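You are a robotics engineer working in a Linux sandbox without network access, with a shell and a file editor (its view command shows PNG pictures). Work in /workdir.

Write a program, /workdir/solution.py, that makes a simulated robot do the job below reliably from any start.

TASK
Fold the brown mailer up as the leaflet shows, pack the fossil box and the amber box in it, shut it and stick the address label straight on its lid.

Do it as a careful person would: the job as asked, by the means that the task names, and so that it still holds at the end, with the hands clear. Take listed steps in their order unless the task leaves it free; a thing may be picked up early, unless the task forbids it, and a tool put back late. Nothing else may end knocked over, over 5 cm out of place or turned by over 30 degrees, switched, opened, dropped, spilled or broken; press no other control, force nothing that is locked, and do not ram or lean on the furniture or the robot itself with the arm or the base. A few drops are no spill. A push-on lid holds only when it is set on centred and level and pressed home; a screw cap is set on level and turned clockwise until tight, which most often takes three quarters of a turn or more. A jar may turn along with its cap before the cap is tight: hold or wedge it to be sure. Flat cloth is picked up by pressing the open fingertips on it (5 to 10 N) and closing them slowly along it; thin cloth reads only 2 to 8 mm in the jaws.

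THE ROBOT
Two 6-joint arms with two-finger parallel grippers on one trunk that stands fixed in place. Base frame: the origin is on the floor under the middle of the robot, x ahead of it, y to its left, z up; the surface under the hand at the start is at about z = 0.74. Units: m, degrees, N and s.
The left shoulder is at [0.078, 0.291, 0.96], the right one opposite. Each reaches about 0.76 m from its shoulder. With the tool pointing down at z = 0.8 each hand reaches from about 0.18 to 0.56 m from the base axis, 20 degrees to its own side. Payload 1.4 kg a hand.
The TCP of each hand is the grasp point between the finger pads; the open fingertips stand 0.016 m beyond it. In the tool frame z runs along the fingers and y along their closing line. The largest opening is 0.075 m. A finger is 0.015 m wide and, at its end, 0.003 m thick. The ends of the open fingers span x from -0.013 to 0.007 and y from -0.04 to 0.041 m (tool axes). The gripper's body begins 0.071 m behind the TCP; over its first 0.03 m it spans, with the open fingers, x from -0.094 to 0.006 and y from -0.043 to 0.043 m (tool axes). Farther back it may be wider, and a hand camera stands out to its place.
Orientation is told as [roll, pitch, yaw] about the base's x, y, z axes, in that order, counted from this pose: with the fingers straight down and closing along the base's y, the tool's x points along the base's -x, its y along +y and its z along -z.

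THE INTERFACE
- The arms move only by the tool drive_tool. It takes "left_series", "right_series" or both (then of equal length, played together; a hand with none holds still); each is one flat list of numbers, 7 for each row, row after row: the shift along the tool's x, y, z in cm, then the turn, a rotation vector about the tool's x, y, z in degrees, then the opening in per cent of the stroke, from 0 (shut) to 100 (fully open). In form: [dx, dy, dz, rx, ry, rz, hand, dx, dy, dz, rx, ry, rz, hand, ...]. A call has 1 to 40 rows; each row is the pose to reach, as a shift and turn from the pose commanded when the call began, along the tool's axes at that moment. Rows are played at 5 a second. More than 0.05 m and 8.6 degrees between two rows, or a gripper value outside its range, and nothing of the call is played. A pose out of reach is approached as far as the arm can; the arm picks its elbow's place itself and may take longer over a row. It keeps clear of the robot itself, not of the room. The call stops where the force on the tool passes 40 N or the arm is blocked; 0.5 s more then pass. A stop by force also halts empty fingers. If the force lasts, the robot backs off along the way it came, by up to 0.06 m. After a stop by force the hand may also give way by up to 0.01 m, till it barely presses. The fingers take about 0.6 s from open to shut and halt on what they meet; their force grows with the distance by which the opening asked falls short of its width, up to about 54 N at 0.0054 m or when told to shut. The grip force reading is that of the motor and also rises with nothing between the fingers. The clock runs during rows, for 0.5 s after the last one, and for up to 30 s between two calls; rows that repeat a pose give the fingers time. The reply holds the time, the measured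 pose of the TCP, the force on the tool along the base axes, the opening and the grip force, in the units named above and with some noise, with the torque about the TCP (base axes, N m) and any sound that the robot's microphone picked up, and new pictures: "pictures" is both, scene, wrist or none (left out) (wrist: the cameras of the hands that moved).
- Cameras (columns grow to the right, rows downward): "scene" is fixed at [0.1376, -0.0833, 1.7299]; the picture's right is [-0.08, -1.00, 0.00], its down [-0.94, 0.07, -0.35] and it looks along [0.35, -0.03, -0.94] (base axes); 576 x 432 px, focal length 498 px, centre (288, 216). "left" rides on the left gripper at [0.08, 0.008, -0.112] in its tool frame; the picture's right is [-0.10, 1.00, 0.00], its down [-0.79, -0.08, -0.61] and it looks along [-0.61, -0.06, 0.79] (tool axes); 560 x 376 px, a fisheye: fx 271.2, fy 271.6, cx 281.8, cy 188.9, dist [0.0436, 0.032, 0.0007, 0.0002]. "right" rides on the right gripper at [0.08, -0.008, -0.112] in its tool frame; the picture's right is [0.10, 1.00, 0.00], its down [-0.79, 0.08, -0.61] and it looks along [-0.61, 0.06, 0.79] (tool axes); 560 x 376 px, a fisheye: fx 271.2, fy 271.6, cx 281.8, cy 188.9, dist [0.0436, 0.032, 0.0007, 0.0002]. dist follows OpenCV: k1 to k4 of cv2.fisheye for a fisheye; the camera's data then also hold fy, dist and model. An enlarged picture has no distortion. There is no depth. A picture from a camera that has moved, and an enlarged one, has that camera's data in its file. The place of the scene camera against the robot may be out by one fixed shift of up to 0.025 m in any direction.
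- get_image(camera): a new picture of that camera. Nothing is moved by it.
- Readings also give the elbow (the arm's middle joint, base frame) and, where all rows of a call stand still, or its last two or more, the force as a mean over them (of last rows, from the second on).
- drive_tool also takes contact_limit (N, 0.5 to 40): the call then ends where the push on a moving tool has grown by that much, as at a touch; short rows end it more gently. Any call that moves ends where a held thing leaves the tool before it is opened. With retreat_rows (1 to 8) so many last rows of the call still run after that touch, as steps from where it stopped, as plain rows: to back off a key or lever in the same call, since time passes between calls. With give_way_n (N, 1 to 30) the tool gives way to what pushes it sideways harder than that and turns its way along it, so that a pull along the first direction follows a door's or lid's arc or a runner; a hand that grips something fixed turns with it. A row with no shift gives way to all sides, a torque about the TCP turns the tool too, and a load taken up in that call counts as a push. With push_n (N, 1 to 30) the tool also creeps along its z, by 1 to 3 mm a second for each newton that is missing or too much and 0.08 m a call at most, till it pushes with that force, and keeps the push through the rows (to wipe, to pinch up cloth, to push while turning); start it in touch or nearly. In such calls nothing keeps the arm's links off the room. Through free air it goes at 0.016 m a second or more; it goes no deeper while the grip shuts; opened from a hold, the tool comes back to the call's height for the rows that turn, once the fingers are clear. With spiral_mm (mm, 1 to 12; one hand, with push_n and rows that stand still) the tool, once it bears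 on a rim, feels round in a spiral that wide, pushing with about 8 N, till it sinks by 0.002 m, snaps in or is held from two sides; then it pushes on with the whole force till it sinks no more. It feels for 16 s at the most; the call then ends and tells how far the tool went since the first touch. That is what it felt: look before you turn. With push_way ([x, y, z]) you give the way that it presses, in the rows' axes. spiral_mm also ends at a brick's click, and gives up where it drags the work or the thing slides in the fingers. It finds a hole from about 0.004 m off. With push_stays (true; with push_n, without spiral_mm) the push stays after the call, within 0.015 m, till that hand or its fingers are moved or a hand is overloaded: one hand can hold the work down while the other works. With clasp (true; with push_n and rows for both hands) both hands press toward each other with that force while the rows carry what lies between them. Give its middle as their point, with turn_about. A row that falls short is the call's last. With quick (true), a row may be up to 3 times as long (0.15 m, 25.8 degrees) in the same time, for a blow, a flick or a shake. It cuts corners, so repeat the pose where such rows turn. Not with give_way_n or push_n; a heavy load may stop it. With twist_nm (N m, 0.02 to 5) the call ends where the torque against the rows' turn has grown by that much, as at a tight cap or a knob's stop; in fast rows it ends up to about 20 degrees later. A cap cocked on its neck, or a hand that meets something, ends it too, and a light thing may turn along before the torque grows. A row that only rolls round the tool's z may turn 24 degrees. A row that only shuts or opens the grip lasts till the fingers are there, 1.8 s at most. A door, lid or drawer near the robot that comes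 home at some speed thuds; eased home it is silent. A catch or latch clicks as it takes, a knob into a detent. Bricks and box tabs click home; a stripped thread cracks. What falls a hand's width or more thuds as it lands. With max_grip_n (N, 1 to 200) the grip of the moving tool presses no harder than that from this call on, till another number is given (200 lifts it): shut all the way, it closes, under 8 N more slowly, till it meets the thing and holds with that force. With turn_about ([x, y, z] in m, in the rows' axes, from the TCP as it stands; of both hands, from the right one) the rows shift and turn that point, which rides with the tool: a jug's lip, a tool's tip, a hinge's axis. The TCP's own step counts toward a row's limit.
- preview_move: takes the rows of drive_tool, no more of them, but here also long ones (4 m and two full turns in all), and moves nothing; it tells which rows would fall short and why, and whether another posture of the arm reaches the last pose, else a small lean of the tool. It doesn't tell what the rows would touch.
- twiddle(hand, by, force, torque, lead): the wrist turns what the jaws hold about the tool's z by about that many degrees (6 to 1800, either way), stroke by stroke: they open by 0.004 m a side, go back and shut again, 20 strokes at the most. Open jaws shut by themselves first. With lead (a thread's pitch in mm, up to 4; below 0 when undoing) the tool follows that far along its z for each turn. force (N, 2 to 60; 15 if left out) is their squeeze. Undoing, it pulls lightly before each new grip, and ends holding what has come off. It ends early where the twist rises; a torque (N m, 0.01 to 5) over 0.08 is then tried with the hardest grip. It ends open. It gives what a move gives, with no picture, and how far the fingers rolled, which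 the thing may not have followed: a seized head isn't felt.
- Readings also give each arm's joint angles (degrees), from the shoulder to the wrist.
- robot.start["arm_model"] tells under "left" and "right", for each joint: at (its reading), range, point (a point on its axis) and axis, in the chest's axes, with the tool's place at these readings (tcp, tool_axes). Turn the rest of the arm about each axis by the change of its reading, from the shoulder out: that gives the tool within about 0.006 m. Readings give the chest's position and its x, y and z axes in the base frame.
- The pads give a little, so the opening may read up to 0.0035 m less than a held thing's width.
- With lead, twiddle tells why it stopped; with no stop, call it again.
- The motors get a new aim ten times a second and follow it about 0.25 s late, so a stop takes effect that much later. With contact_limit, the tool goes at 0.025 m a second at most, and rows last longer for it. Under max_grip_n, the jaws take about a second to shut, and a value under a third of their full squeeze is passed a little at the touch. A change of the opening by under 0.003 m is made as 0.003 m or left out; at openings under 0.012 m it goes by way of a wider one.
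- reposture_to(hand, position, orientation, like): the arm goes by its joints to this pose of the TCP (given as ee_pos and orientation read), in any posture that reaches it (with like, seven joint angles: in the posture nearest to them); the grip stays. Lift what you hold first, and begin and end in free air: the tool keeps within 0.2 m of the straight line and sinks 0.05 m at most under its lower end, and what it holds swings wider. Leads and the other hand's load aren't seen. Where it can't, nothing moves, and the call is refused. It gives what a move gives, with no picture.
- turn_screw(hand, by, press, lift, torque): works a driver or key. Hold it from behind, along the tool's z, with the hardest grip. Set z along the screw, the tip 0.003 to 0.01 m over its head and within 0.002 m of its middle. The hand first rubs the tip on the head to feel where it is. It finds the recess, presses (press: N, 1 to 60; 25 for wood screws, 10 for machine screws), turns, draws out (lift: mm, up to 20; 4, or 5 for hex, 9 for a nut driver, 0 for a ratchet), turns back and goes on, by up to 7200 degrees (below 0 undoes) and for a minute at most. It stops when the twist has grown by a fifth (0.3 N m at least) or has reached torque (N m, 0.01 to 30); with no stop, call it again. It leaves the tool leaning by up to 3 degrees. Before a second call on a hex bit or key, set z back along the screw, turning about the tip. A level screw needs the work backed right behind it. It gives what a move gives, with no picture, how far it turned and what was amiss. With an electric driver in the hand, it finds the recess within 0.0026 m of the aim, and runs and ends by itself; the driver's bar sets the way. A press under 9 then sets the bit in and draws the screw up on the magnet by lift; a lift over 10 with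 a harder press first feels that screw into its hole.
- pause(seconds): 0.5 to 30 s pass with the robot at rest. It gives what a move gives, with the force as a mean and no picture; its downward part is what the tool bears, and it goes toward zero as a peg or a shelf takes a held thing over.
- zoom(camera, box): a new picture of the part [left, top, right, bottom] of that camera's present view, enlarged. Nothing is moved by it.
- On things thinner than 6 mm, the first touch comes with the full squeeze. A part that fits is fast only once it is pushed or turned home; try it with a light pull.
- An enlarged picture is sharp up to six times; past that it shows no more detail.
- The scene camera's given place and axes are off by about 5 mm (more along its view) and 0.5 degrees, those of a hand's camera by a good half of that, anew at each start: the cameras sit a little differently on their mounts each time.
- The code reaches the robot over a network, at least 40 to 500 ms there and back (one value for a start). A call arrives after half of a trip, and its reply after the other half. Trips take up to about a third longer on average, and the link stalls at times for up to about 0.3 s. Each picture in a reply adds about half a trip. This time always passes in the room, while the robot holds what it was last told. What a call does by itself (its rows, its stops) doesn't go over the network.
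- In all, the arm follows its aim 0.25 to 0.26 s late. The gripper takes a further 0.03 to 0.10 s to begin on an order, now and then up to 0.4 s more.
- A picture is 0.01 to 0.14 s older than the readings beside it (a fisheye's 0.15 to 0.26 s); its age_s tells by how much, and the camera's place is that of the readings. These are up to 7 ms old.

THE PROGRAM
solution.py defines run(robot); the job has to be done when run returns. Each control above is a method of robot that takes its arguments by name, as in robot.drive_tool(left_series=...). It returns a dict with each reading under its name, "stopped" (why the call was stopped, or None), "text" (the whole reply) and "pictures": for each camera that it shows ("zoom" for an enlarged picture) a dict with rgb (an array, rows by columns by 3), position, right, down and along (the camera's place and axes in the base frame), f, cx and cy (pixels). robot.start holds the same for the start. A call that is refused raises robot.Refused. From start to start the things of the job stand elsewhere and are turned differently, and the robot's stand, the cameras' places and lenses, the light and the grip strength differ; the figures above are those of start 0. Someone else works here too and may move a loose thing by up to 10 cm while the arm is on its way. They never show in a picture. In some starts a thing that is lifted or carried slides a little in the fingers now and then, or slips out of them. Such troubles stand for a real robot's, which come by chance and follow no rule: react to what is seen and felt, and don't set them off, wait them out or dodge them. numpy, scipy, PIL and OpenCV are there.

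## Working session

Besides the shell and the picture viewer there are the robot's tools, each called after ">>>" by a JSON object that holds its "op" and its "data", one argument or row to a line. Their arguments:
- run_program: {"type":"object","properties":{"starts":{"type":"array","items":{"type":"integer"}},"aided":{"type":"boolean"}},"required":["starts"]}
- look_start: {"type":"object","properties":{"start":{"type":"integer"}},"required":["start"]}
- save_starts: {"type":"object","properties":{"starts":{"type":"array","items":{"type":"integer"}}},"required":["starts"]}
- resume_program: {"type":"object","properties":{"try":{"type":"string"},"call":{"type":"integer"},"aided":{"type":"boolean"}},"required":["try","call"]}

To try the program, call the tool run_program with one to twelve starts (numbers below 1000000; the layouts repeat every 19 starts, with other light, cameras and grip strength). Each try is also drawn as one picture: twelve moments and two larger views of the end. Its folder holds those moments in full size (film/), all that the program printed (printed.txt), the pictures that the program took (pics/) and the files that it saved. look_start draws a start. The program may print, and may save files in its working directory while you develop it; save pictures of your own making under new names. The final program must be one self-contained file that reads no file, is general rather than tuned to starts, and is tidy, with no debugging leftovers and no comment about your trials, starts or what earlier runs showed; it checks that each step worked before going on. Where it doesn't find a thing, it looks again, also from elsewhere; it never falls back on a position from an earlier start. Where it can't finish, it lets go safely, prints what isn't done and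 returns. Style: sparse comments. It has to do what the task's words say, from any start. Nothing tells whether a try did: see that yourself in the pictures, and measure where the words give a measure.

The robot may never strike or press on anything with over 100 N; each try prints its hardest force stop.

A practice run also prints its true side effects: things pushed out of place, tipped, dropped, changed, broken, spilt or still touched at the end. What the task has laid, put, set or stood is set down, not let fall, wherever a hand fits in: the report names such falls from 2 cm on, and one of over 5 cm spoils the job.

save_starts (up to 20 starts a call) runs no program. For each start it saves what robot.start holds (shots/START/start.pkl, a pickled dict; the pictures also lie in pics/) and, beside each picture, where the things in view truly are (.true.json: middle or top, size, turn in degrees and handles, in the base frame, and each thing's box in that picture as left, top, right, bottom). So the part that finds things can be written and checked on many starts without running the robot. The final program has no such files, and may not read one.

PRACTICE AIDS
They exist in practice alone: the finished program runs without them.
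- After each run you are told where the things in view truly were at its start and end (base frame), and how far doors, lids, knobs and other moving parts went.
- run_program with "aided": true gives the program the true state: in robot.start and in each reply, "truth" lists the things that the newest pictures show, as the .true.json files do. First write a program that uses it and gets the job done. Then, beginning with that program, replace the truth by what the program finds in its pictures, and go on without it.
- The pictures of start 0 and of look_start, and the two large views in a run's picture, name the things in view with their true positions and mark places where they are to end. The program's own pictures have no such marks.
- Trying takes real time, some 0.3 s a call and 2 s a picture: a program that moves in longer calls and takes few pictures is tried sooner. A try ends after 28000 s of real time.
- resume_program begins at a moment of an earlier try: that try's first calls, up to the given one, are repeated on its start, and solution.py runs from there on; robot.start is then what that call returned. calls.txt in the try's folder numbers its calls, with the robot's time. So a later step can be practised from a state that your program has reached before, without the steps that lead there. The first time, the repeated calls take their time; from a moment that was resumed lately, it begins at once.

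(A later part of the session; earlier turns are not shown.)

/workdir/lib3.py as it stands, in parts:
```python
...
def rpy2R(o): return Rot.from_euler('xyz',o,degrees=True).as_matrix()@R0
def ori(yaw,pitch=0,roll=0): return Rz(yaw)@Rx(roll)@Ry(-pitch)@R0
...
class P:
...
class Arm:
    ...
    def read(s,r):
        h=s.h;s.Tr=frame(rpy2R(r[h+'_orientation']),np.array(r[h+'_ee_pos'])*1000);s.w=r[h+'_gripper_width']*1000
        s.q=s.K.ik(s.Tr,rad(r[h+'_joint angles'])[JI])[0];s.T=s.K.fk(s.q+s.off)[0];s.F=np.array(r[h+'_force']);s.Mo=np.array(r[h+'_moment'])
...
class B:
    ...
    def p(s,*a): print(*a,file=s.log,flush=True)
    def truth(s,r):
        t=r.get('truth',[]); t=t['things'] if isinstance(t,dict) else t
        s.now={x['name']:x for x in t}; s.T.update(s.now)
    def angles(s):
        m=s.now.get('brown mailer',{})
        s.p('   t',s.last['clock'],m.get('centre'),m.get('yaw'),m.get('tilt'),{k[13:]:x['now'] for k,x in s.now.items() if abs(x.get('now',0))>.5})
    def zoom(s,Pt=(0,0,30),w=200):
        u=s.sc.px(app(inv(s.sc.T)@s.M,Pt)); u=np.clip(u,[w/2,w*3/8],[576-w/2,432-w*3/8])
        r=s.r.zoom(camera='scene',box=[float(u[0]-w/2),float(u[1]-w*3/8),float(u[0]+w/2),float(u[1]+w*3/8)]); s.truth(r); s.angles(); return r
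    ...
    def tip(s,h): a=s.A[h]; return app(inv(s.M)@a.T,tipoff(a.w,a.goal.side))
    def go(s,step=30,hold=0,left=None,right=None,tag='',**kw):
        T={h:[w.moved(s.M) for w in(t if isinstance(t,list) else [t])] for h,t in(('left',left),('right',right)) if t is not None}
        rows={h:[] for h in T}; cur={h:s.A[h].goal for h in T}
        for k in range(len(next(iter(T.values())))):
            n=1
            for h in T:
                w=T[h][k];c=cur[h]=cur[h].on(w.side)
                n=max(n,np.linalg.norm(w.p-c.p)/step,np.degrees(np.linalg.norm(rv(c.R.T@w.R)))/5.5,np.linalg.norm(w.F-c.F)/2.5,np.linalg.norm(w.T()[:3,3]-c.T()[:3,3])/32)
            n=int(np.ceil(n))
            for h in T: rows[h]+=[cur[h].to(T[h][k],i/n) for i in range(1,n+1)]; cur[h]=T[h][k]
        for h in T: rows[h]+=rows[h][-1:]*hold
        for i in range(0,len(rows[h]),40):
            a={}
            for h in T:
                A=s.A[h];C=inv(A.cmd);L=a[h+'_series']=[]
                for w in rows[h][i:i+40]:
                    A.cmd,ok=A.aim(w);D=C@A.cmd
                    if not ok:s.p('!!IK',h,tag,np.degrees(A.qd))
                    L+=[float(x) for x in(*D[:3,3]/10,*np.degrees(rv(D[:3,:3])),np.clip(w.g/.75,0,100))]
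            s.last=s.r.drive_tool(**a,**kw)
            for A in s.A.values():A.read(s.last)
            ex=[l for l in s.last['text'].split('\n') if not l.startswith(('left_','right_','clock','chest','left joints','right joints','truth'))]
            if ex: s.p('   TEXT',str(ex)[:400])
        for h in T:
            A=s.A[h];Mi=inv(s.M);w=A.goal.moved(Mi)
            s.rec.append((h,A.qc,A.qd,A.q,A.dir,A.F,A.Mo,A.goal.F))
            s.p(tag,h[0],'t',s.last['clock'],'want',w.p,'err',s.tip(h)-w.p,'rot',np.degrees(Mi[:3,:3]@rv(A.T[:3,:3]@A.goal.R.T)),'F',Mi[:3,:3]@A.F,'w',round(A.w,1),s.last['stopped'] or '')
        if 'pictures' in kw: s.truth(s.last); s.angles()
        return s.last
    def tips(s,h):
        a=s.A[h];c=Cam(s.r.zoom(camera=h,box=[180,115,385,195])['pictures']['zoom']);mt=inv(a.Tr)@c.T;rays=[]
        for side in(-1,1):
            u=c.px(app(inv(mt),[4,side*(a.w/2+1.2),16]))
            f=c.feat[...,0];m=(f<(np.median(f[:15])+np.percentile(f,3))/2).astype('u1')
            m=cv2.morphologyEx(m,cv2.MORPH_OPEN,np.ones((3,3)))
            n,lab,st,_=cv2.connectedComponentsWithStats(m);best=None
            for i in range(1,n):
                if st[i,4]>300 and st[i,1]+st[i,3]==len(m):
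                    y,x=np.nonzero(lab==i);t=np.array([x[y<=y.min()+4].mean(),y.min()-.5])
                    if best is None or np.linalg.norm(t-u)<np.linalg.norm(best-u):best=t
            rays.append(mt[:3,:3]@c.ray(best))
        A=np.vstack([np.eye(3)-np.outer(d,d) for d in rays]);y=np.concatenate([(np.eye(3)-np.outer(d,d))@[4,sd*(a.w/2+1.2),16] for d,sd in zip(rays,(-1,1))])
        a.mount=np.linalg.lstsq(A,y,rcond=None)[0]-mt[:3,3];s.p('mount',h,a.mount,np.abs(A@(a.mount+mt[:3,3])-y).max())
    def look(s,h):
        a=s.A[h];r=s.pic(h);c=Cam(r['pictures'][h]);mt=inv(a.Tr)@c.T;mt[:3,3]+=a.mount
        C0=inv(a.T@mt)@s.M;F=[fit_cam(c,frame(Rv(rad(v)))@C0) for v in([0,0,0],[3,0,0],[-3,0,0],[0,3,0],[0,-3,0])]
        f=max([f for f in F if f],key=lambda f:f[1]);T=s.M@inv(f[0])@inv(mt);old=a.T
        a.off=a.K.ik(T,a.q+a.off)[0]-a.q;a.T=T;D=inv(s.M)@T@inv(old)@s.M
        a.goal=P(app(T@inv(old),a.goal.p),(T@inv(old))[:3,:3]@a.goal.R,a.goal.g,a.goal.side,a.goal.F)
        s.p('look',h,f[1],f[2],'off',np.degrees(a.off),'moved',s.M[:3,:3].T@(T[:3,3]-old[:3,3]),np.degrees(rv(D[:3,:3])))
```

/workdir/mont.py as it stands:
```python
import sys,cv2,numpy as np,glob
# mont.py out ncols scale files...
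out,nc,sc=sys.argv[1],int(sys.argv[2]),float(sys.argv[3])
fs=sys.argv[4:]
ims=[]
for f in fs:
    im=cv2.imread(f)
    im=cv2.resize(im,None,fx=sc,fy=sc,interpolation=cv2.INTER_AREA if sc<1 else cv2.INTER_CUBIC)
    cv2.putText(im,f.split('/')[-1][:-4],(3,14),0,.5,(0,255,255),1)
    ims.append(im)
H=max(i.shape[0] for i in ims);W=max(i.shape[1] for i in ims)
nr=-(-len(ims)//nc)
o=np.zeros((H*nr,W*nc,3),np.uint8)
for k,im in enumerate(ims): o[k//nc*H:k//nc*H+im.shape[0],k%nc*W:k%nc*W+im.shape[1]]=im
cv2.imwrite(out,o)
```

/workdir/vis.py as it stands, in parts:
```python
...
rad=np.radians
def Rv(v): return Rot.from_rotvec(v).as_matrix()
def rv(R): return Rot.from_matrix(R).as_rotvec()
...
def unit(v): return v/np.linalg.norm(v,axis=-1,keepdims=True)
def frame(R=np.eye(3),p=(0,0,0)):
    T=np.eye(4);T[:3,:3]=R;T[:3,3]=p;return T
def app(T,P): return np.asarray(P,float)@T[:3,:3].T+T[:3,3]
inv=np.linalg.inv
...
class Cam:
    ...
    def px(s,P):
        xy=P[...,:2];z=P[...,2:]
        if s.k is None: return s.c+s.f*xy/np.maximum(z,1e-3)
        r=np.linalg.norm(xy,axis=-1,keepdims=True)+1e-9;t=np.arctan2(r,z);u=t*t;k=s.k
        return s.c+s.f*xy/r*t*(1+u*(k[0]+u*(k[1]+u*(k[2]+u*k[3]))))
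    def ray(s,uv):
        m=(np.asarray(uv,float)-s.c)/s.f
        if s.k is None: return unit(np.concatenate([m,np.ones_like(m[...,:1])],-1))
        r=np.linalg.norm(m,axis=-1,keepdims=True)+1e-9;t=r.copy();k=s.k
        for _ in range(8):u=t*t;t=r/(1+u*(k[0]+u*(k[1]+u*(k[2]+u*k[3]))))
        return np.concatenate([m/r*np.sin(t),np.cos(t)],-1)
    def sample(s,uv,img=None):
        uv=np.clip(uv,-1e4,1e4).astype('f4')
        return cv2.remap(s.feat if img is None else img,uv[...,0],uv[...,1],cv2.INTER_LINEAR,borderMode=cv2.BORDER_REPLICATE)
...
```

View /workdir/tmp/a.png

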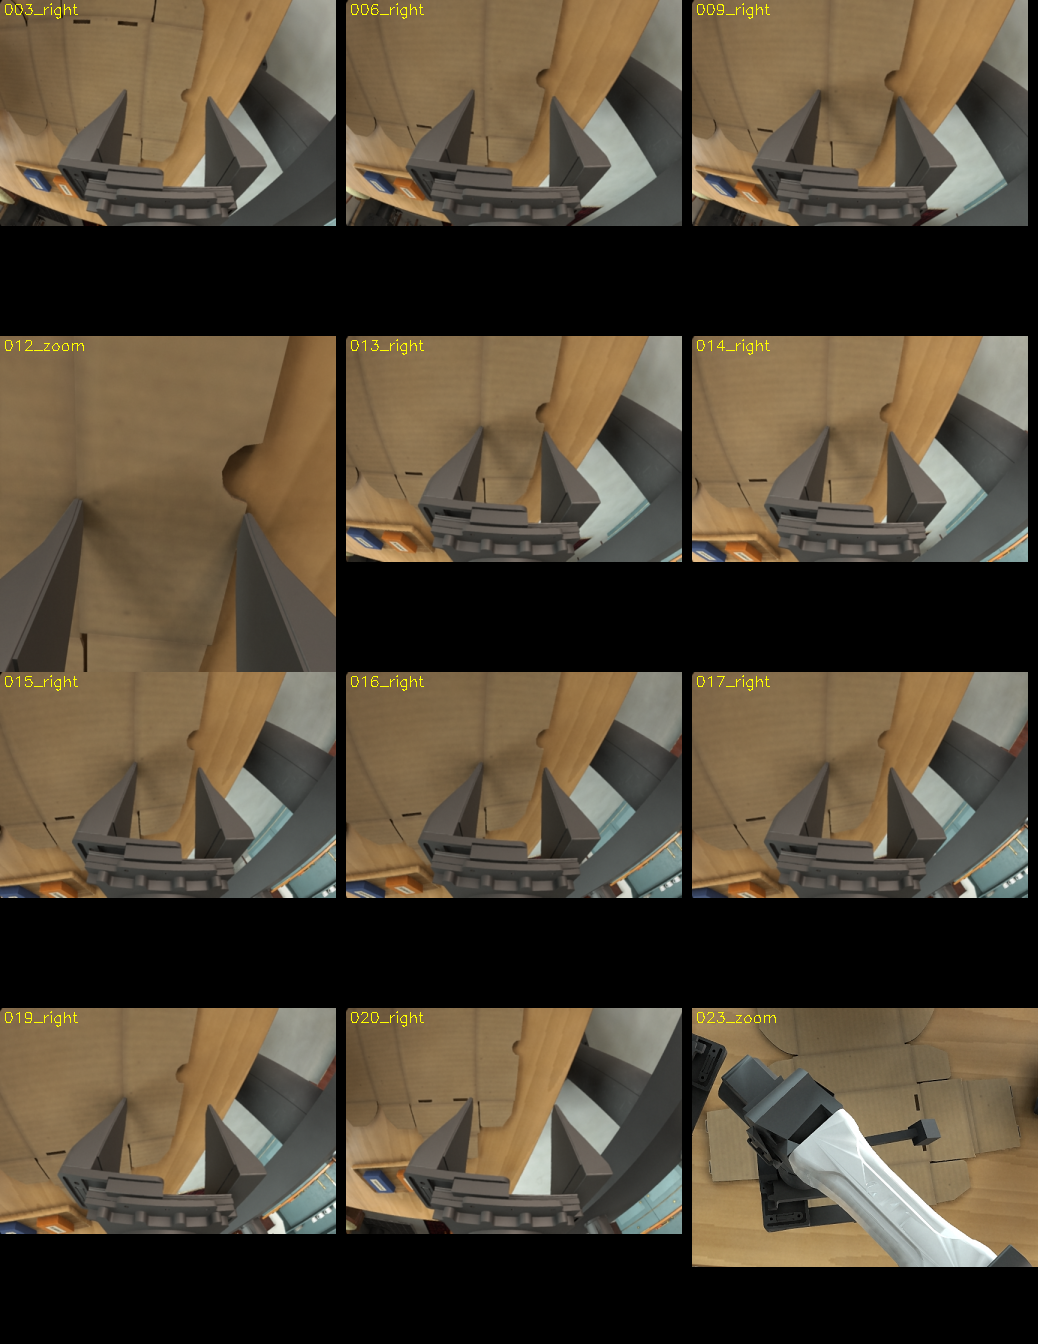

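```bash
cd /workdir && cat vis.py lib3.py > solution.py; cat >> solution.py <<'E'
def run(robot):
    b=B(robot)
    b.go(left=P([20,60,100],ori(-70,10),75),right=P([-50,-200,150],ori(45,0),75))
    b.tips('left');b.look('left')
    RL=ori(-60,30)
    b.go(left=P([85,-20,60],RL,0));b.look('left')
    b.go(left=P([85,-20,3],RL,0),right=P([-110,-40,60],ori(90,10,-5),75,1),step=8)
    b.go(left=P([85,-20,3],RL,0,F=[0,0,-3]));b.look('left');b.go(left=P([85,-20,3],RL,0,F=[0,0,-15]))
    b.tips('right');b.look('right')
    for phi,N in((8,3),(20,3),(20,6)):
        R=ori(90,0,-phi)
        b.go(right=P([-118,-30,20],R,75,1),step=15);b.look('right')
        b.go(right=P([-116,-30,0],R,75,1),step=4)
        b.go(right=P([-116,-30,0],R,75,1,F=[0,0,-3]));b.look('right')
        x,y,z=b.tip('right')
        b.go(right=P([-112.6,y,z],R,75,1,F=[N/2,0,-2]),step=2)
        b.go(right=P([-112.6,y,z],R,75,1,F=[N,0,-2]),step=2)
        x,y,z=b.tip('right')
        for dz in(0,2,5,10):
            b.go(right=P([x,y,z+dz],R,75,1,F=[N,0,1]),step=1.5)
            r=robot.zoom(camera='right',box=[320,125,390,195]);b.truth(r);b.angles()
        b.go(right=P([-125,-30,20],R,75,1),step=10)
        b.zoom()
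E
```

```text
(no output)
```

>>> {"op": "run_program", "data": {
  "starts": [18],
  "aided": true
}}

```text
start 18: the program ran to its end; ended at 58 s after 62 calls; force stops 0; side effects: swap box back is still touched; picture: runs/012_start18/film.png
truly, at the start (base frame, m): brown mailer middle [0.463, -0.018, 0.741], turned -79.0 degrees; fossil box middle [0.625, 0.304, 0.753], turned -72.0 degrees; brown mailer inside top [0.467, -0.017, 0.743], turned -79.0 degrees; amber box middle [0.534, 0.275, 0.753], turned -72.0 degrees; address label middle [0.51, -0.305, 0.815], turned -104.0 degrees; brown mailer front wall middle [0.381, -0.034, 0.741], turned to 0.0 degrees (shut 90.0, open 0.0); brown mailer right front ear middle [0.402, -0.138, 0.741], turned to -0.0 degrees (shut 90.0, open 0.0); brown mailer left front ear middle [0.362, 0.071, 0.741], turned to -0.0 degrees (shut 90.0, open 0.0); brown mailer right outer wall middle [0.484, -0.132, 0.741], turned to -0.0 degrees (shut 90.0, open 0.0); brown mailer right wall top middle [0.49, -0.164, 0.741], turned to 0.0 degrees (shut 90.0, open 0.0); brown mailer right inner wall middle [0.497, -0.196, 0.741], turned to 0.0 degrees (shut 90.0, open 0.0); brown mailer left outer wall middle [0.441, 0.095, 0.741], turned to -0.0 degrees (shut 90.0, open 0.0); brown mailer left wall top middle [0.435, 0.128, 0.741], turned to 0.0 degrees (shut 90.0, open 0.0); brown mailer back wall middle [0.545, -0.002, 0.741], turned to -0.0 degrees (shut 90.0, open 0.0); brown mailer right back ear middle [0.563, -0.107, 0.741], turned to 0.0 degrees (shut 90.0, open 0.0); brown mailer left inner wall middle [0.429, 0.159, 0.741], turned to 0.0 degrees (shut 90.0, open 0.0)
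truly, at the end (base frame, m): brown mailer middle [0.463, -0.018, 0.742], turned -79.0 degrees; fossil box middle [0.625, 0.304, 0.753], turned -72.0 degrees; brown mailer inside top [0.467, -0.017, 0.743], turned -79.0 degrees; amber box middle [0.534, 0.275, 0.753], turned -72.0 degrees; address label middle [0.51, -0.305, 0.815], turned -104.0 degrees; brown mailer back wall middle [0.545, -0.003, 0.741], turned to -0.0 degrees (shut 90.0, open 0.0); brown mailer front wall middle [0.381, -0.034, 0.742], turned to -0.0 degrees (shut 90.0, open 0.0); brown mailer lid middle [0.625, 0.013, 0.741], turned to 0.0 degrees (shut 90.0, open 0.0); brown mailer right front ear middle [0.402, -0.138, 0.742], turned to -0.0 degrees (shut 90.0, open 0.0); brown mailer right back ear middle [0.563, -0.107, 0.742], turned to 0.0 degrees (shut 90.0, open 0.0); brown mailer left back ear middle [0.524, 0.101, 0.742], turned to 0.0 degrees (shut 90.0, open 0.0); brown mailer right lid wing middle [0.644, -0.081, 0.742], turned to 0.0 degrees (shut 90.0, open 0.0); brown mailer right outer wall middle [0.484, -0.132, 0.742], turned to 0.0 degrees (shut 90.0, open 0.0); brown mailer left lid wing middle [0.608, 0.107, 0.742], turned to 0.0 degrees (shut 90.0, open 0.0); brown mailer left outer wall middle [0.441, 0.095, 0.742], turned to 0.0 degrees (shut 90.0, open 0.0); brown mailer left front ear middle [0.362, 0.071, 0.742], turned to -0.0 degrees (shut 90.0, open 0.0)
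truly, parts that move: brown mailer front wall turns from 90 (shut) to 0 (open) degrees: 0 at the start, 0 to 0 on the way, -0 at the end; brown mailer right front ear turns from 90 (shut) to 0 (open) degrees: -0 at the start, -0 to -0 on the way, -0 at the end; brown mailer left front ear turns from 90 (shut) to 0 (open) degrees: -0 at the start, -0 to -0 on the way, -0 at the end; brown mailer right outer wall turns from 90 (shut) to 0 (open) degrees: -0 at the start, -0 to -0 on the way, 0 at the end; brown mailer right wall top turns from 90 (shut) to 0 (open) degrees: 0 at the start, 0 to 0 on the way, -0 at the end; brown mailer right inner wall turns from 90 (shut) to 0 (open) degrees: 0 at the start, 0 to 0 on the way, 0 at the end; brown mailer left outer wall turns from 90 (shut) to 0 (open) degrees: -0 at the start, -0 to -0 on the way, 0 at the end; brown mailer left wall top turns from 90 (shut) to 0 (open) degrees: 0 at the start, 0 to 0 on the way, 0 at the end
```

```bash
cd /workdir && d=$(ls -d runs/* | tail -1); cat $d/log.txt; python3 mont.py tmp/a.png 5 .4 $(ls $d/pics/*zoom.png | tail -15)
```

```text
 l t 4.0 want [ 20.  60. 100.] err [-1.6  0.1  0.4] rot [ 0.   0.  -0.1] F [-2.4  2.6 -1. ] w 75.1 
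 r t 4.0 want [ -50. -200.  150.] err [-0.1 -0.2 -1. ] rot [-0.3 -0.3 -0.1] F [-0.4  0.2  0.2] w 75.1 
mount left [-3.4 -0.7  1. ] 0.2275740127496455
   t 4.0 [0.463, -0.018, 0.741] -79.0 0 {}
look left 137 309 off [-0.6  1.7 -2.1  1.9  0.6  0.8] moved [ 2.7  5.9 -4.8] [1.4 0.9 1.5]
 l t 6.2 want [ 85. -20.  60.] err [-1.6  1.5 -8.1] rot [0.5 0.7 0.1] F [-1.6  0.6  0.5] w 0.0 
   t 6.2 [0.463, -0.018, 0.741] -79.0 0 {}
look left 74 204 off [ 0.3  2.7 -3.8  3.3  2.3  1.3] moved [-2.9 -3.4 -1.7] [ 1.4 -0.4  0.3]
 l t 11.5 want [ 85. -20.   3.] err [-1.5  0.9 -0.6] rot [ 0.2  0.2 -0.1] F [ 1.  -0.4  2.1] w 0.0 
 r t 11.5 want [-110.  -40.   60.] err [-3.5 -0.2 -4.3] rot [-0.1  0.3 -0. ] F [-0.5  0.1  0.8] w 75.1 
 l t 12.4 want [ 85. -20.   3.] err [-1.9  1.1 -1.7] rot [ 0.1  0.4 -0.2] F [0.5 0.  4.5] w 0.0 
   t 12.4 [0.463, -0.018, 0.742] -79.0 0 {}
look left 33 63 off [-0.   2.2 -3.4  3.1  1.5  0.9] moved [0.6 0.7 2.8] [-0.6  0.2 -0.4]
 l t 14.3 want [ 85. -20.   3.] err [-5.8  1.9 -3.7] rot [ 0.6  1.4 -0.4] F [-1.8  1.8 16.2] w 0.0 
mount right [-3.1  2.2  2.9] 0.0025912873098850042
   t 14.3 [0.463, -0.018, 0.742] -79.0 0 {}
look right 111 251 off [-0.4  3.3 -5.6  6.9  3.5 -2.8] moved [  5.5 -12.8   1.4] [-5.3  2.3  2. ]
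 r t 16.1 want [-118.  -30.   20.] err [-1.6 -1.4 -2.8] rot [-0.2  0.3  0.2] F [-0.1 -0.1  0. ] w 75.1 
   t 16.1 [0.463, -0.018, 0.742] -79.0 0 {}
look right 79 235 off [-0.6  1.8 -3.   4.5  3.1 -2.9] moved [-2.3 -1.9  0.3] [ 1.  -0.9 -0.1]
   TEXT ['right hand out of reach, approached as far as the arm can: row 1 (row 1: the arm would meet the other arm; short by 0.008 m and 1.0 degrees)']
 r t 17.3 want [-116.  -30.    0.] err [-5.8 -3.3 16.2] rot [ 0.7 -0.7 -0.1] F [ 0.3 -0.3  0.7] w 75.1 
 r t 18.2 want [-116.  -30.    0.] err [-7.5 -3.2 10.4] rot [ 0.6 -0.3 -0.1] F [ 0.5 -0.5  0.6] w 75.1 
   t 18.2 [0.463, -0.018, 0.742] -79.0 0 {}
look right 77 231 off [-0.5  1.8 -2.9  4.3  3.4 -2.8] moved [-0.4 -0.4 -0.6] [-0.3 -0.1  0. ]
   TEXT ['right hand out of reach, approached as far as the arm can: row 4 (row 4: the arm would meet the other arm; short by 0.006 m and 1.0 degrees)']
 r t 20.0 want [-112.6  -33.7    9.7] err [-12.5  -2.8   3.7] rot [ 0.3  0.2 -0.3] F [-0.4  0.3 -0.9] w 75.1 
   TEXT ['right hand out of reach, approached as far as the arm can: row 1 (row 1: the arm would meet the other arm; short by 0.013 m and 3.0 degrees)']
 r t 20.8 want [-112.6  -33.7    9.7] err [-12.3  -2.8   3.7] rot [ 0.3  0.1 -0.3] F [-0.   0.4 -0.2] w 75.1 
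 r t 23.1 want [-124.9  -36.6   13.5] err [-7.5 -1.1  9.9] rot [ 0.9 -0.9 -0.5] F [ 1.3 -0.9  0. ] w 75.1 
   t 23.1 [0.463, -0.018, 0.742] -79.0 0 {}
 r t 24.2 want [-124.9  -36.6   15.5] err [-9.9 -2.7 10.4] rot [ 0.7 -0.6 -0.5] F [ 1.4 -0.9 -0.2] w 75.1 
   t 24.2 [0.463, -0.018, 0.742] -79.0 0 {}
 r t 25.3 want [-124.9  -36.6   18.5] err [-7.8 -1.1 11.9] rot [ 0.6 -0.8 -0.4] F [-1.3 -0.2 -0.4] w 75.1 
   t 25.3 [0.463, -0.018, 0.742] -79.0 0 {}
 r t 26.7 want [-124.9  -36.6   23.5] err [-6.9 -0.6 11.7] rot [ 0.7 -0.9 -0.4] F [ 0.1 -0.  -0.3] w 75.1 
   t 26.7 [0.463, -0.018, 0.742] -79.0 0 {}
 r t 27.8 want [-125.  -30.   20.] err [-24.7  -6.3   9.4] rot [-0.3  2.6 -0.6] F [-0.5 -0.2 -0.7] w 75.1 
   t 27.8 [0.463, -0.018, 0.742] -79.0 0 {}
 r t 29.2 want [-118.  -30.   20.] err [-33.8  -8.5   5.7] rot [-0.8  4.  -0.6] F [ 1.   0.4 -0.3] w 75.1 
   t 29.2 [0.463, -0.018, 0.742] -79.0 0 {}
look right 91 279 off [-0.5  2.4 -3.8  5.9  3.5 -2.8] moved [-0.7 -1.2 -0.2] [-0.7  0.9 -0.1]
 r t 31.2 want [-116.  -30.    0.] err [-38.2 -10.8   4. ] rot [-1.1  4.6 -0.6] F [-0.8  0.1  0.4] w 75.1 
 r t 32.1 want [-116.  -30.    0.] err [-38.9 -10.    2.1] rot [-0.9  4.7 -0.5] F [1.  0.5 5.2] w 74.7 
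   t 32.1 [0.463, -0.018, 0.742] -79.0 0 {}
look right 75 238 off [-0.1  2.7 -4.8  7.4  4.5 -2.3] moved [-0.2  0.6  2. ] [-1.1  0.1 -0.2]
 r t 34.2 want [-112.6  -39.8    4.1] err [-29.2  -6.9   5.1] rot [-0.1  2.9 -0.7] F [ 1.3  1.  -0.9] w 75.1 
 r t 35.0 want [-112.6  -39.8    4.1] err [-21.5  -5.1   6.6] rot [ 0.7  1.4 -0.6] F [-0.3  0.7  0.2] w 75.1 
 r t 38.8 want [-134.1  -44.9   10.6] err [-7.  -1.4 17.1] rot [ 0.8 -1.4 -1.1] F [ 1.2  1.2 -0.9] w 75.1 
   t 38.8 [0.463, -0.018, 0.742] -79.0 0 {}
 r t 39.9 want [-134.1  -44.9   12.6] err [-9.9 -2.2 15.6] rot [ 0.1 -1.1 -0.9] F [ 0.1 -0.8 -0.8] w 75.1 
   t 39.9 [0.463, -0.018, 0.742] -79.0 0 {}
 r t 40.9 want [-134.1  -44.9   15.6] err [-7.  -1.1 18.8] rot [ 0.5 -1.5 -1.1] F [ 0.3 -0.7 -0.2] w 75.1 
   t 40.9 [0.463, -0.018, 0.742] -79.0 0 {}
 r t 42.4 want [-134.1  -44.9   20.6] err [-6.8 -0.7 18.3] rot [ 0.5 -1.5 -1.1] F [-0.4 -0.4 -0.4] w 75.1 
   t 42.4 [0.463, -0.018, 0.742] -79.0 0 {}
 r t 43.5 want [-125.  -30.   20.] err [-31.3  -9.6   7.3] rot [-1.4  3.7 -0.7] F [-1.1 -0.9  0.5] w 75.1 
   t 43.5 [0.463, -0.018, 0.742] -79.0 0 {}
 r t 44.4 want [-118.  -30.   20.] err [-32.8  -7.8   5.7] rot [-0.7  4.2 -0.4] F [ 0.   0.2 -0.1] w 75.1 
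   t 44.4 [0.463, -0.018, 0.742] -79.0 0 {}
look right 93 282 off [-0.2  1.7 -3.   5.2  3.6 -2.8] moved [-1.1  0.9 -0.7] [ 1.4 -0.6  0.6]
 r t 46.4 want [-116.  -30.    0.] err [-34.2  -9.3   4.8] rot [-0.7  4.  -0.8] F [-0.7 -1.4  1.3] w 75.1 
 r t 47.4 want [-116.  -30.    0.] err [-34.5  -8.7   3.2] rot [-0.7  4.1 -0.8] F [-0.3 -1.   3.2] w 74.7 
   t 47.4 [0.463, -0.018, 0.742] -79.0 0 {}
look right 77 240 off [-0.2  2.1 -3.9  6.3  3.7 -2.7] moved [0.6 0.1 0.6] [-0.4  0.4 -0.1]
 r t 49.4 want [-112.6  -38.7    4. ] err [-17.8  -2.8   7.4] rot [ 0.8  0.9 -0.5] F [ 0.2  1.2 -0.3] w 75.1 
 r t 50.3 want [-112.6  -38.7    4. ] err [ 0.7 -1.3 13.9] rot [ 1.4 -3.3 -1. ] F [-0.7  0.  -0.4] w 75.1 
 r t 52.9 want [-111.9  -40.    17.9] err [16.1  3.8 22.2] rot [ 2.  -5.6 -0.9] F [ 0.7 -0.4 -1.1] w 75.1 
   t 52.9 [0.463, -0.018, 0.742] -79.0 0 {}
 r t 54.0 want [-111.9  -40.    19.9] err [16.4  3.9 22.8] rot [ 2.1 -5.7 -0.8] F [ 0.7 -0.5 -0.7] w 75.1 
   t 54.0 [0.463, -0.018, 0.742] -79.0 0 {}
 r t 55.0 want [-111.9  -40.    22.9] err [16.1  3.7 24.2] rot [ 2.1 -5.7 -0.8] F [-0.6  0.7 -0.8] w 75.1 
   t 55.0 [0.463, -0.018, 0.742] -79.0 0 {}
 r t 56.5 want [-111.9  -40.    27.9] err [16.1  4.2 23.7] rot [ 2.1 -5.7 -0.8] F [-1.2  0.2  0.3] w 75.1 
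   t 56.5 [0.463, -0.018, 0.742] -79.0 0 {}
 r t 57.8 want [-125.  -30.   20.] err [-29.8  -8.3   7. ] rot [-0.7  3.  -1.1] F [-0.2 -0.8  0.4] w 75.1 
   t 57.8 [0.463, -0.018, 0.742] -79.0 0 {}
```

View /workdir/tmp/a.png

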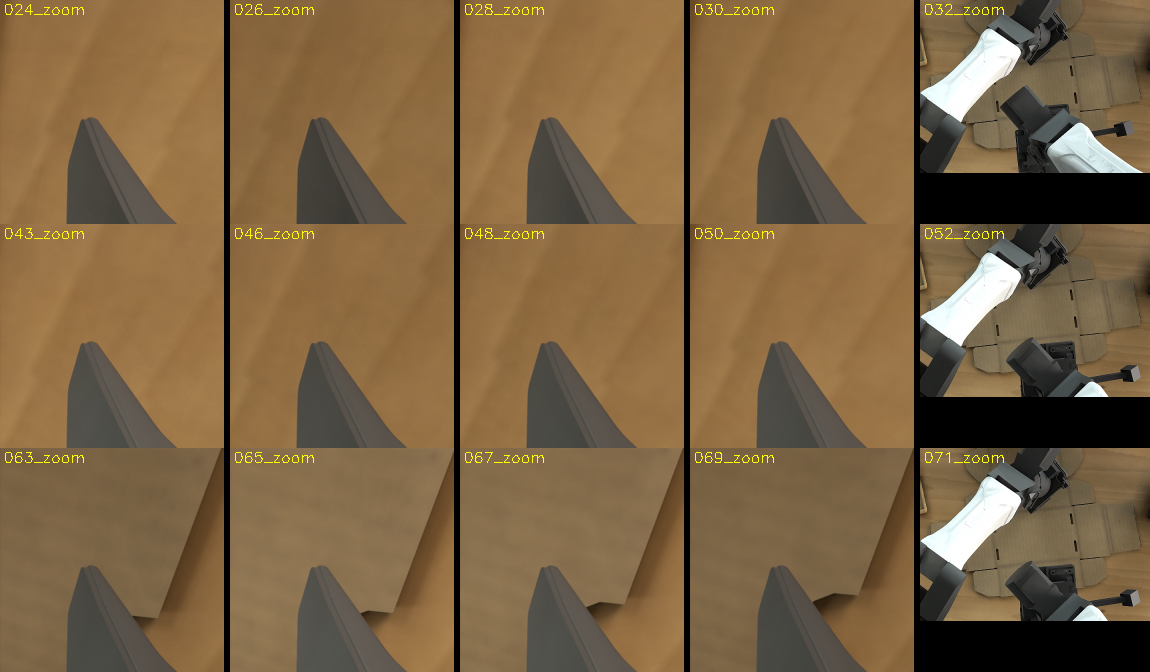

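```bash
cd /workdir && python3 - <<'E'
s=open('lib3.py').read()
s=s.replace("""            if ex: s.p('   TEXT',str(ex)[:400])
""","""            ex=[l for l in ex if not l.startswith('stops so far')]
            if ex: s.p('   TEXT',str(ex)[:300])
            if s.last['stopped'] or 'out of reach' in s.last['text']: raise RuntimeError(str(ex))
""")
open('lib3.py','w').write(s)
E
cat vis.py lib3.py > solution.py; cat >> solution.py <<'E'
def run(robot):
    b=B(robot)
    b.go(right=P([0,-100,100],ori(60,10),75),left=P([0,170,100],ori(-30,0),75))
    b.tips('left');b.look('left');b.tips('right');b.look('right')
    RL=ori(70,30)
    b.go(right=P([0,-20,60],RL,0));b.look('right')
    b.go(right=P([0,-20,3],RL,0),left=P([0,210,60],ori(0,0,-5),75,1),step=8)
    b.go(right=P([0,-20,3],RL,0,F=[0,0,-18]))
    for phi,N in((8,3),(20,3),(20,6)):
        R=ori(0,0,-phi)
        b.go(left=P([0,212,20],R,75,1),step=15);b.look('left')
        b.go(left=P([0,210,0],R,75,1),step=4)
        b.go(left=P([0,210,0],R,75,1,F=[0,0,-3]));b.look('left')
        x,y,z=b.tip('left')
        b.go(left=P([x,207.5,z],R,75,1,F=[0,-N/2,-2]),step=2)
        b.go(left=P([x,207.5,z],R,75,1,F=[0,-N,-2]),step=2)
        x,y,z=b.tip('left')
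        for dz in(0,2,5,10):
            b.go(left=P([x,y,z+dz],R,75,1,F=[0,-N,1]),step=1.5)
            r=robot.zoom(camera='left',box=[320,115,390,185]);b.truth(r);b.angles()
        b.go(left=P([0,220,20],R,75,1),step=10)
        b.zoom()
E
```

```text
(no output)
```

>>> {"op": "run_program", "data": {
  "starts": [18],
  "aided": true
}}

```text
start 18: the program crashed; ended at 6 s after 7 calls; force stops 0; side effects: none; picture: runs/013_start18/film.png
truly, at the start (base frame, m): brown mailer middle [0.463, -0.018, 0.741], turned -79.0 degrees; fossil box middle [0.625, 0.304, 0.753], turned -72.0 degrees; brown mailer inside top [0.467, -0.017, 0.743], turned -79.0 degrees; amber box middle [0.534, 0.275, 0.753], turned -72.0 degrees; address label middle [0.51, -0.305, 0.815], turned -104.0 degrees; brown mailer front wall middle [0.381, -0.034, 0.741], turned to 0.0 degrees (shut 90.0, open 0.0); brown mailer right front ear middle [0.402, -0.138, 0.741], turned to -0.0 degrees (shut 90.0, open 0.0); brown mailer left front ear middle [0.362, 0.071, 0.741], turned to -0.0 degrees (shut 90.0, open 0.0); brown mailer right outer wall middle [0.484, -0.132, 0.741], turned to -0.0 degrees (shut 90.0, open 0.0); brown mailer right wall top middle [0.49, -0.164, 0.741], turned to 0.0 degrees (shut 90.0, open 0.0); brown mailer right inner wall middle [0.497, -0.196, 0.741], turned to 0.0 degrees (shut 90.0, open 0.0); brown mailer left outer wall middle [0.441, 0.095, 0.741], turned to -0.0 degrees (shut 90.0, open 0.0); brown mailer left wall top middle [0.435, 0.128, 0.741], turned to 0.0 degrees (shut 90.0, open 0.0); brown mailer back wall middle [0.545, -0.002, 0.741], turned to -0.0 degrees (shut 90.0, open 0.0); brown mailer right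 back ear middle [0.563, -0.107, 0.741], turned to 0.0 degrees (shut 90.0, open 0.0); brown mailer left inner wall middle [0.429, 0.159, 0.741], turned to 0.0 degrees (shut 90.0, open 0.0)
truly, at the end (base frame, m): brown mailer middle [0.463, -0.018, 0.741], turned -79.0 degrees; fossil box middle [0.625, 0.304, 0.753], turned -72.0 degrees; brown mailer inside top [0.467, -0.017, 0.743], turned -79.0 degrees; amber box middle [0.534, 0.275, 0.753], turned -72.0 degrees; address label middle [0.51, -0.305, 0.815], turned -104.0 degrees; brown mailer right outer wall middle [0.484, -0.132, 0.741], turned to -0.0 degrees (shut 90.0, open 0.0); brown mailer back wall middle [0.545, -0.002, 0.741], turned to -0.0 degrees (shut 90.0, open 0.0); brown mailer front wall middle [0.381, -0.034, 0.741], turned to 0.0 degrees (shut 90.0, open 0.0); brown mailer left inner wall middle [0.429, 0.159, 0.741], turned to 0.0 degrees (shut 90.0, open 0.0); brown mailer left wall top middle [0.435, 0.128, 0.741], turned to 0.0 degrees (shut 90.0, open 0.0); brown mailer right back ear middle [0.563, -0.107, 0.741], turned to 0.0 degrees (shut 90.0, open 0.0); brown mailer left outer wall middle [0.441, 0.095, 0.741], turned to -0.0 degrees (shut 90.0, open 0.0); brown mailer right front ear middle [0.402, -0.138, 0.741], turned to -0.0 degrees (shut 90.0, open 0.0); brown mailer right wall top middle [0.49, -0.164, 0.741], turned to 0.0 degrees (shut 90.0, open 0.0); brown mailer left back ear middle [0.524, 0.102, 0.741], turned to 0.0 degrees (shut 90.0, open 0.0); brown mailer left front ear middle [0.362, 0.071, 0.741], turned to -0.0 degrees (shut 90.0, open 0.0)
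truly, parts that move: brown mailer front wall turns from 90 (shut) to 0 (open) degrees: 0 at the start, 0 to 0 on the way, 0 at the end; brown mailer right front ear turns from 90 (shut) to 0 (open) degrees: -0 at the start, -0 to -0 on the way, -0 at the end; brown mailer left front ear turns from 90 (shut) to 0 (open) degrees: -0 at the start, -0 to -0 on the way, -0 at the end; brown mailer right outer wall turns from 90 (shut) to 0 (open) degrees: -0 at the start, -0 to -0 on the way, -0 at the end; brown mailer right wall top turns from 90 (shut) to 0 (open) degrees: 0 at the start, 0 to 0 on the way, 0 at the end; brown mailer right inner wall turns from 90 (shut) to 0 (open) degrees: 0 at the start, 0 to 0 on the way, 0 at the end; brown mailer left outer wall turns from 90 (shut) to 0 (open) degrees: -0 at the start, -0 to -0 on the way, -0 at the end; brown mailer left wall top turns from 90 (shut) to 0 (open) degrees: 0 at the start, 0 to 0 on the way, 0 at the end
Traceback (most recent call last):
  File "solution.py", line 258, in run
    b.go(right=P([0,-20,60],RL,0));b.look('right')
                                   ~~~~~~^^^^^^^^^
  File "solution.py", line 249, in look
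    f=max([f for f in F if f],key=lambda f:f[1]);T=s.M@inv(f[0])@inv(mt);old=a.T
ValueError: max() iterable argument is empty
```

```bash
cd /workdir && d=$(ls -d runs/* | tail -1); cat $d/log.txt; python3 mont.py tmp/a.png 5 .4 $(ls $d/pics/*zoom.png | tail -15)
```

```text
 l t 3.2 want [  0. 170. 100.] err [ 0.2 -3.   2.4] rot [-0.6  0.5 -0.1] F [-2.   1.5 -0.8] w 75.1 
 r t 3.2 want [   0. -100.  100.] err [-0.4  2.9 -2.1] rot [ 0.2 -0.4 -0.2] F [-2.4 -0.4  0.1] w 75.1 
mount left [-5.7 -0.2  4.3] 0.06553435579240663
   t 3.2 [0.463, -0.018, 0.741] -79.0 0 {}
look left 131 372 off [-0.6  1.6 -2.4  2.4  0.4  0.6] moved [ 2.1  4.1 -0.6] [1.2 1.2 1.2]
mount right [-70.7   5.3 118.8] 35.39491533091756
   t 3.2 [0.463, -0.018, 0.741] -79.0 0 {}
look right 21 253 off [ 0.2  0.   0.9  0.   2.3 -1.5] moved [-2.6 -6.8 -3.8] [-2.6  0.2  1.4]
 r t 6.1 want [  0. -20.  60.] err [ 1.3 -0.9 -2.2] rot [-0.   0.1 -0.3] F [ 0.6  0.9 -0.1] w 0.0 
   t 6.1 [0.463, -0.018, 0.741] -79.0 0 {}
```

View /workdir/tmp/a.png

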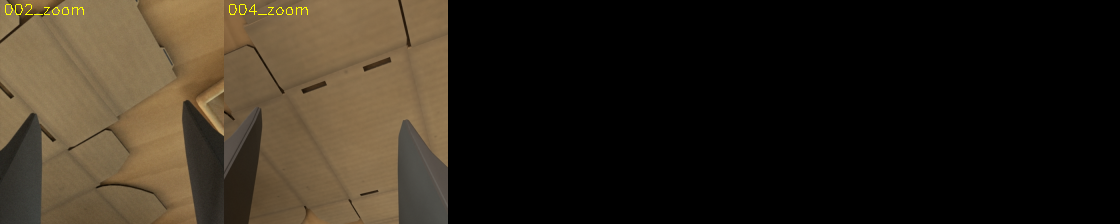

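```bash
cd /workdir && ls runs/011_start18/pics/*zoom.png runs/012_start18/pics/00*zoom.png runs/012_start18/pics/01*zoom.png; cat > tmp/fing.py <<'E'
import sys,json;sys.path.insert(0,'.')
exec(open('vis.py').read());exec(open('lib3.py').read())
np.set_printoptions(precision=2,suppress=True,linewidth=200)
def load(p):
    c=json.load(open(p[:-4]+'.json'));c['rgb']=cv2.imread(p)[:,:,::-1].copy();return Cam(c)
st=pickle.load(open('shots/18/start.pkl','rb'))
MT={}
for h in('left','right'):
    L=[]
    for n in range(19):
        s=pickle.load(open(f'shots/{n}/start.pkl','rb'));T=frame(rpy2R(s[h+'_orientation']),np.array(s[h+'_ee_pos'])*1000)
        m=inv(T)@Cam(s['pictures'][h]).T;L.append(np.r_[m[:3,3],np.degrees(rv(m[:3,:3])),s['pictures'][h]['f'],s['pictures'][h]['cx'],s[h+'_gripper_width']*1000])
    L=np.array(L);print(h,L.mean(0),L.std(0));MT[h]=frame(Rv(rad(L.mean(0)[3:6])),L.mean(0)[:3])
pickle.dump(MT,open('tmp/MT.pkl','wb'))
c=load('runs/011_start18/pics/002_zoom.png');mt=MT['right'].copy();mt[:3,3]+=[-3.1,2.2,3.1]
f=c.feat[...,0];m=(f<(np.median(f[:15])+np.percentile(f,3))/2).astype('u1');m=cv2.morphologyEx(m,cv2.MORPH_OPEN,np.ones((3,3)))
cv2.imwrite('tmp/a.png',np.hstack([c.rgb[:,:,::-1],np.dstack([m*255]*3)]))
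w=75.1
for side in(-1,1):
    u=c.px(app(inv(mt),[4,side*(w/2+1.2),16]));print('tip',u)
    for y in range(int(u[1])+2,len(m),14):
        xs=np.nonzero(m[y])[0];xs=xs[(xs-m.shape[1]/2)*side>0]
        a,b=(xs.min()-.5,xs.max()+.5)[::side]
        da=mt[:3,:3]@c.ray([a,y]);db=mt[:3,:3]@c.ray([b,y]);o=mt[:3,3]
        print(y,'in',o+da*(side*w/2-o[1])/da[1],'out',o+db*(4-o[0])/db[0])
E
python3 tmp/fing.py
```

```text
runs/011_start18/pics/002_zoom.png
runs/011_start18/pics/012_zoom.png
runs/011_start18/pics/023_zoom.png
runs/012_start18/pics/002_zoom.png
runs/012_start18/pics/012_zoom.png
left [  79.98    8.03 -111.82  -28.42  -31.35   91.76  271.2   281.8    74.98] [0.84 1.18 0.1  0.07 0.05 0.06 0.   0.   0.07]
right [  79.99   -7.8  -111.93  -30.56  -27.7    81.07  271.2   281.8    74.98] [0.39 0.46 0.11 0.06 0.06 0.06 0.   0.   0.07]
tip [ 79.65 265.67]Traceback (most recent call last):
  File "/workdir/tmp/fing.py", line 23, in <module>
    a,b=(xs.min()-.5,xs.max()+.5)[::side]
         ~~~~~~^^
    return umr_minimum(a, axis, None, out, keepdims, initial, where)
ValueError: zero-size array to reduction operation minimum which has no identity
```

View /workdir/tmp/a.png

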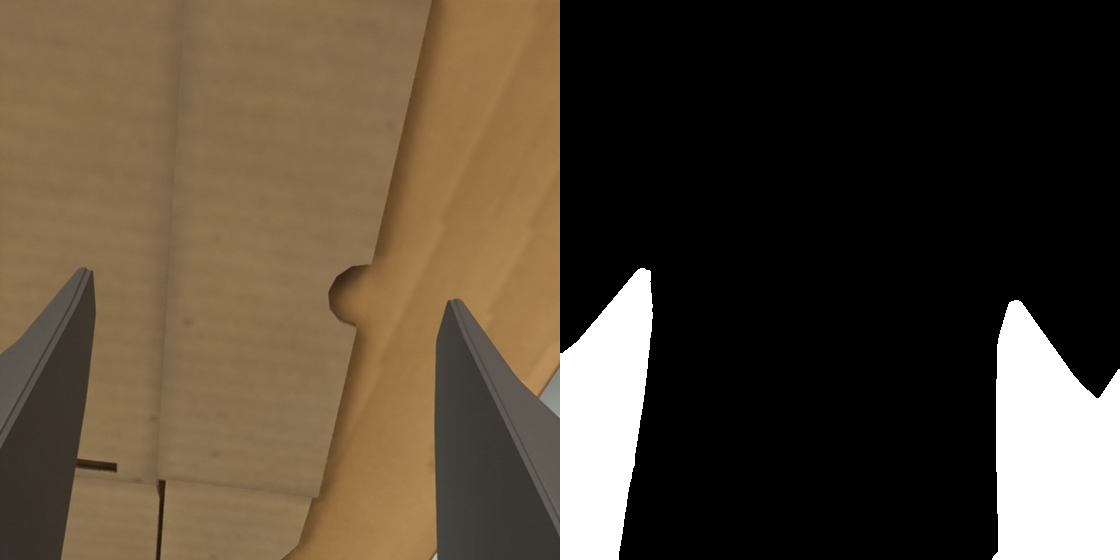

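```bash
cd /workdir && cat > tmp/fing2.py <<'E'
exec(open('tmp/fing.py').read().split("c=load(")[0].replace("print(h,L.mean(0),L.std(0))","pass").replace("L.mean(0)","np.median(L,0)"))
print(MT)
c=load('runs/011_start18/pics/002_zoom.png');mt=MT['right'].copy()
f=c.feat[...,0];m=(f<(np.median(f[:15])+np.percentile(f,3))/2).astype('u1');m=cv2.morphologyEx(m,cv2.MORPH_OPEN,np.ones((3,3)))
w=75.1;rays=[]
for side in(-1,1):
    y,x=np.nonzero(m);k=((x-280)*side>0)&(x<530);y,x=y[k],x[k];rays.append(mt[:3,:3]@c.ray([x[y<=y.min()+3].mean(),y.min()-.5]))
A=np.vstack([np.eye(3)-np.outer(d,d) for d in rays]);y=np.concatenate([(np.eye(3)-np.outer(d,d))@[4,sd*(w/2+1.2),16] for d,sd in zip(rays,(-1,1))])
o=np.linalg.lstsq(A,y,rcond=None)[0];print(o-mt[:3,3])
for side in(-1,1):
    Y,X=np.nonzero(m);k=((X-280)*side>0)&(X<530);y0=Y[k].min()
    for y in y0+np.array([1,3,6,12,20,30,40,55,70,85,110,150,200]):
        xs=np.nonzero(m[y])[0];xs=xs[(xs-m.shape[1]/2)*side>0]
        a,b=(xs.min()-.5,xs.max()+.5)[::side]
        da=mt[:3,:3]@c.ray([a,y]);db=mt[:3,:3]@c.ray([b,y])
        print(y,'in',o+da*(side*w/2-o[1])/da[1],'out',o+db*(4-o[0])/db[0])
E
python3 tmp/fing2.py
```

```text
{'left': array([[  -0.1 ,   -0.79,   -0.61,   79.62],
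       [   1.  ,   -0.08,   -0.06,    8.28],
       [   0.  ,   -0.61,    0.79, -111.81],
       [   0.  ,    0.  ,    0.  ,    1.  ]]), 'right': array([[   0.1 ,   -0.79,   -0.61,   80.11],
       [   1.  ,    0.08,    0.06,   -7.58],
       [  -0.  ,   -0.61,    0.79, -111.91],
       [   0.  ,    0.  ,    0.  ,    1.  ]])}
[-2.72  1.45  2.92]
269 in [  5.18 -37.55  13.54] out [  4.   -39.61  15.28]
271 in [  2.52 -37.55  17.42] out [  4.   -39.82  14.43]
274 in [  1.92 -37.55  17.24] out [  4.   -40.13  13.17]
280 in [  0.71 -37.55  16.86] out [  4.   -40.54  10.73]
288 in [ -0.92 -37.55  16.36] out [  4.   -40.95   7.6 ]
298 in [ -3.49 -37.55  16.55] out [  4.   -41.72   3.81]
308 in [ -5.58 -37.55  15.91] out [  4.   -42.27   0.21]
323 in [ -8.76 -37.55  14.93] out [  4.   -43.23  -4.93]
338 in [-10.82 -37.55  12.28] out [  4.   -43.97  -9.73]
353 in [-13.45 -37.55  10.46] out [  4.   -45.93 -14.41]
378 in [-17.03 -37.55   6.38] out [  4.   -43.9  -20.97]
418 in [-22.52 -37.55  -0.17] out [  4.   -40.99 -30.35]
468 in [-28.02 -37.55  -9.27] out [  4.   -37.84 -40.5 ]
301 in [ 3.96 37.55 15.23] out [ 4.   39.74 15.52]
303 in [ 2.94 37.55 16.08] out [ 4.   40.01 14.77]
306 in [ 2.14 37.55 16.15] out [ 4.   40.19 13.63]
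312 in [ 0.53 37.55 16.3 ] out [ 4.   40.54 11.39]
320 in [-1.8  37.55 16.71] out [ 4.   41.13  8.51]
330 in [-4.46 37.55 16.77] out [ 4.   41.75  5.02]
340 in [-6.73 37.55 16.19] out [ 4.   42.34  1.66]
355 in [-9.28 37.55 14.07] out [ 4.   43.29 -3.13]
370 in [-11.36  37.55  11.35] out [ 4.   53.88 -6.44]
385 in [-13.88  37.55   9.25] out [  4.    52.34 -11.08]
410 in [-17.26  37.55   4.81] out [  4.    49.97 -18.24]
450 in [-22.54  37.55  -2.11] out [  4.    46.61 -28.42]
500 in [-28.4   37.55 -10.95] out [  4.    43.   -39.33]
```

```bash
cd /workdir && cat >> vis.py <<'E'
def densify(P,step):
    P=np.asarray(P,float);d=np.r_[0,np.cumsum(np.linalg.norm(np.diff(P,axis=0),axis=1))]
    return np.array([np.interp(np.arange(0,d[-1],step),d,c) for c in P.T]).T
FINGER_OUTLINE=densify([(-22.5,0,-1),(-17.2,0,5.6),(-13.6,0,9.8),(-9,0,14.4),(-6,0,16.2),(2.5,0,16.4),(4,1.2,16),(4,2.1,15.5),(4,5.7,-4)],1)
def camera_place(cam,mount,width):
    rows,rhs=[],[]
    for side in(-1,1):
        at=lambda P:cam.px(app(inv(mount),(np.array(P)+[0,width/2,0])*[1,side,1]))
        uv=at(FINGER_OUTLINE);t=unit(np.gradient(uv,axis=0));n=np.c_[t[:,1],-t[:,0]]*side;shift=np.zeros(2)
        for reach,step in((50,2),(3,.25)):
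            g=np.arange(-reach,reach+.1,step);S=shift+np.stack(np.meshgrid(g,g),-1).reshape(-1,1,2)
            d=cam.sample(uv+S+n*step/2+n)[...,0]-cam.sample(uv+S-n*step/2-n)[...,0]
            score=np.tanh(d/.3).mean(1);shift=S[score.argmax(),0]
        d=mount[:3,:3]@cam.ray(at([4,1.2,16])+shift);A=np.eye(3)-np.outer(d,d)
        rows.append(A);rhs.append(A@[4,side*(width/2+1.2),16])
    A,y=np.vstack(rows),np.concatenate(rhs);o=np.linalg.lstsq(A,y,rcond=None)[0]
    return o,np.abs(A@o-y).max(),score.max()
E
cat > tmp/fing3.py <<'E'
exec(open('tmp/fing.py').read().split("c=load(")[0].replace("print(h,L.mean(0),L.std(0))","pass").replace("L.mean(0)","np.median(L,0)"))
for f,h in(('011_start18/pics/002','right'),('012_start18/pics/012','right'),('013_start18/pics/004','right'),('012_start18/pics/002','left'),('013_start18/pics/002','left')):
    o,e,sc=camera_place(load(f'runs/{f}_zoom.png'),MT[h],75.1);print(h,o-MT[h][:3,3],e,sc)
E
python3 tmp/fing3.py
```

```text
right [-2.65  1.25  1.96] 0.031124023750953356 0.7446398
right [-2.65  1.25  1.96] 0.031124023750953356 0.75650036
right [-2.7   1.31  1.96] 0.11932868825725329 0.5579484
left [-7.58 -0.03  2.91] 0.6326919624667777 0.26780862
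left [-7.26 -0.29  3.48] 0.016948182208267326 0.5136264
```

```bash
cd /workdir && python3 - <<'E'
s=open('lib3.py').read()
i=s.index("    def tips(s,h):");j=s.index("    def look(s,h):")
s=s[:i]+'''    def tips(s,h):
        a=s.A[h];c=Cam(s.r.zoom(camera=h,box=[175,70,390,285])['pictures']['zoom']);mt=inv(a.Tr)@c.T
        o,e,sc=camera_place(c,mt,a.w);a.mount=o-mt[:3,3];s.p('mount',h,a.mount,round(e,2),sc)
'''+s[j:]
open('lib3.py','w').write(s)
r=open('solution.py').read();open('tmp/run.py','w').write(r[r.index('def run('):])
E
cat vis.py lib3.py tmp/run.py > solution.py
cat > show.sh <<'E'
# show.sh pattern ncols scale nlast
d=$(ls -d runs/* | tail -1); echo $d; cat $d/log.txt
python3 mont.py tmp/a.png ${2:-4} ${3:-.5} $(ls $d/pics/*$1.png | grep -v /000_ | tail -${4:-12})
E
```

```text
(no output)
```

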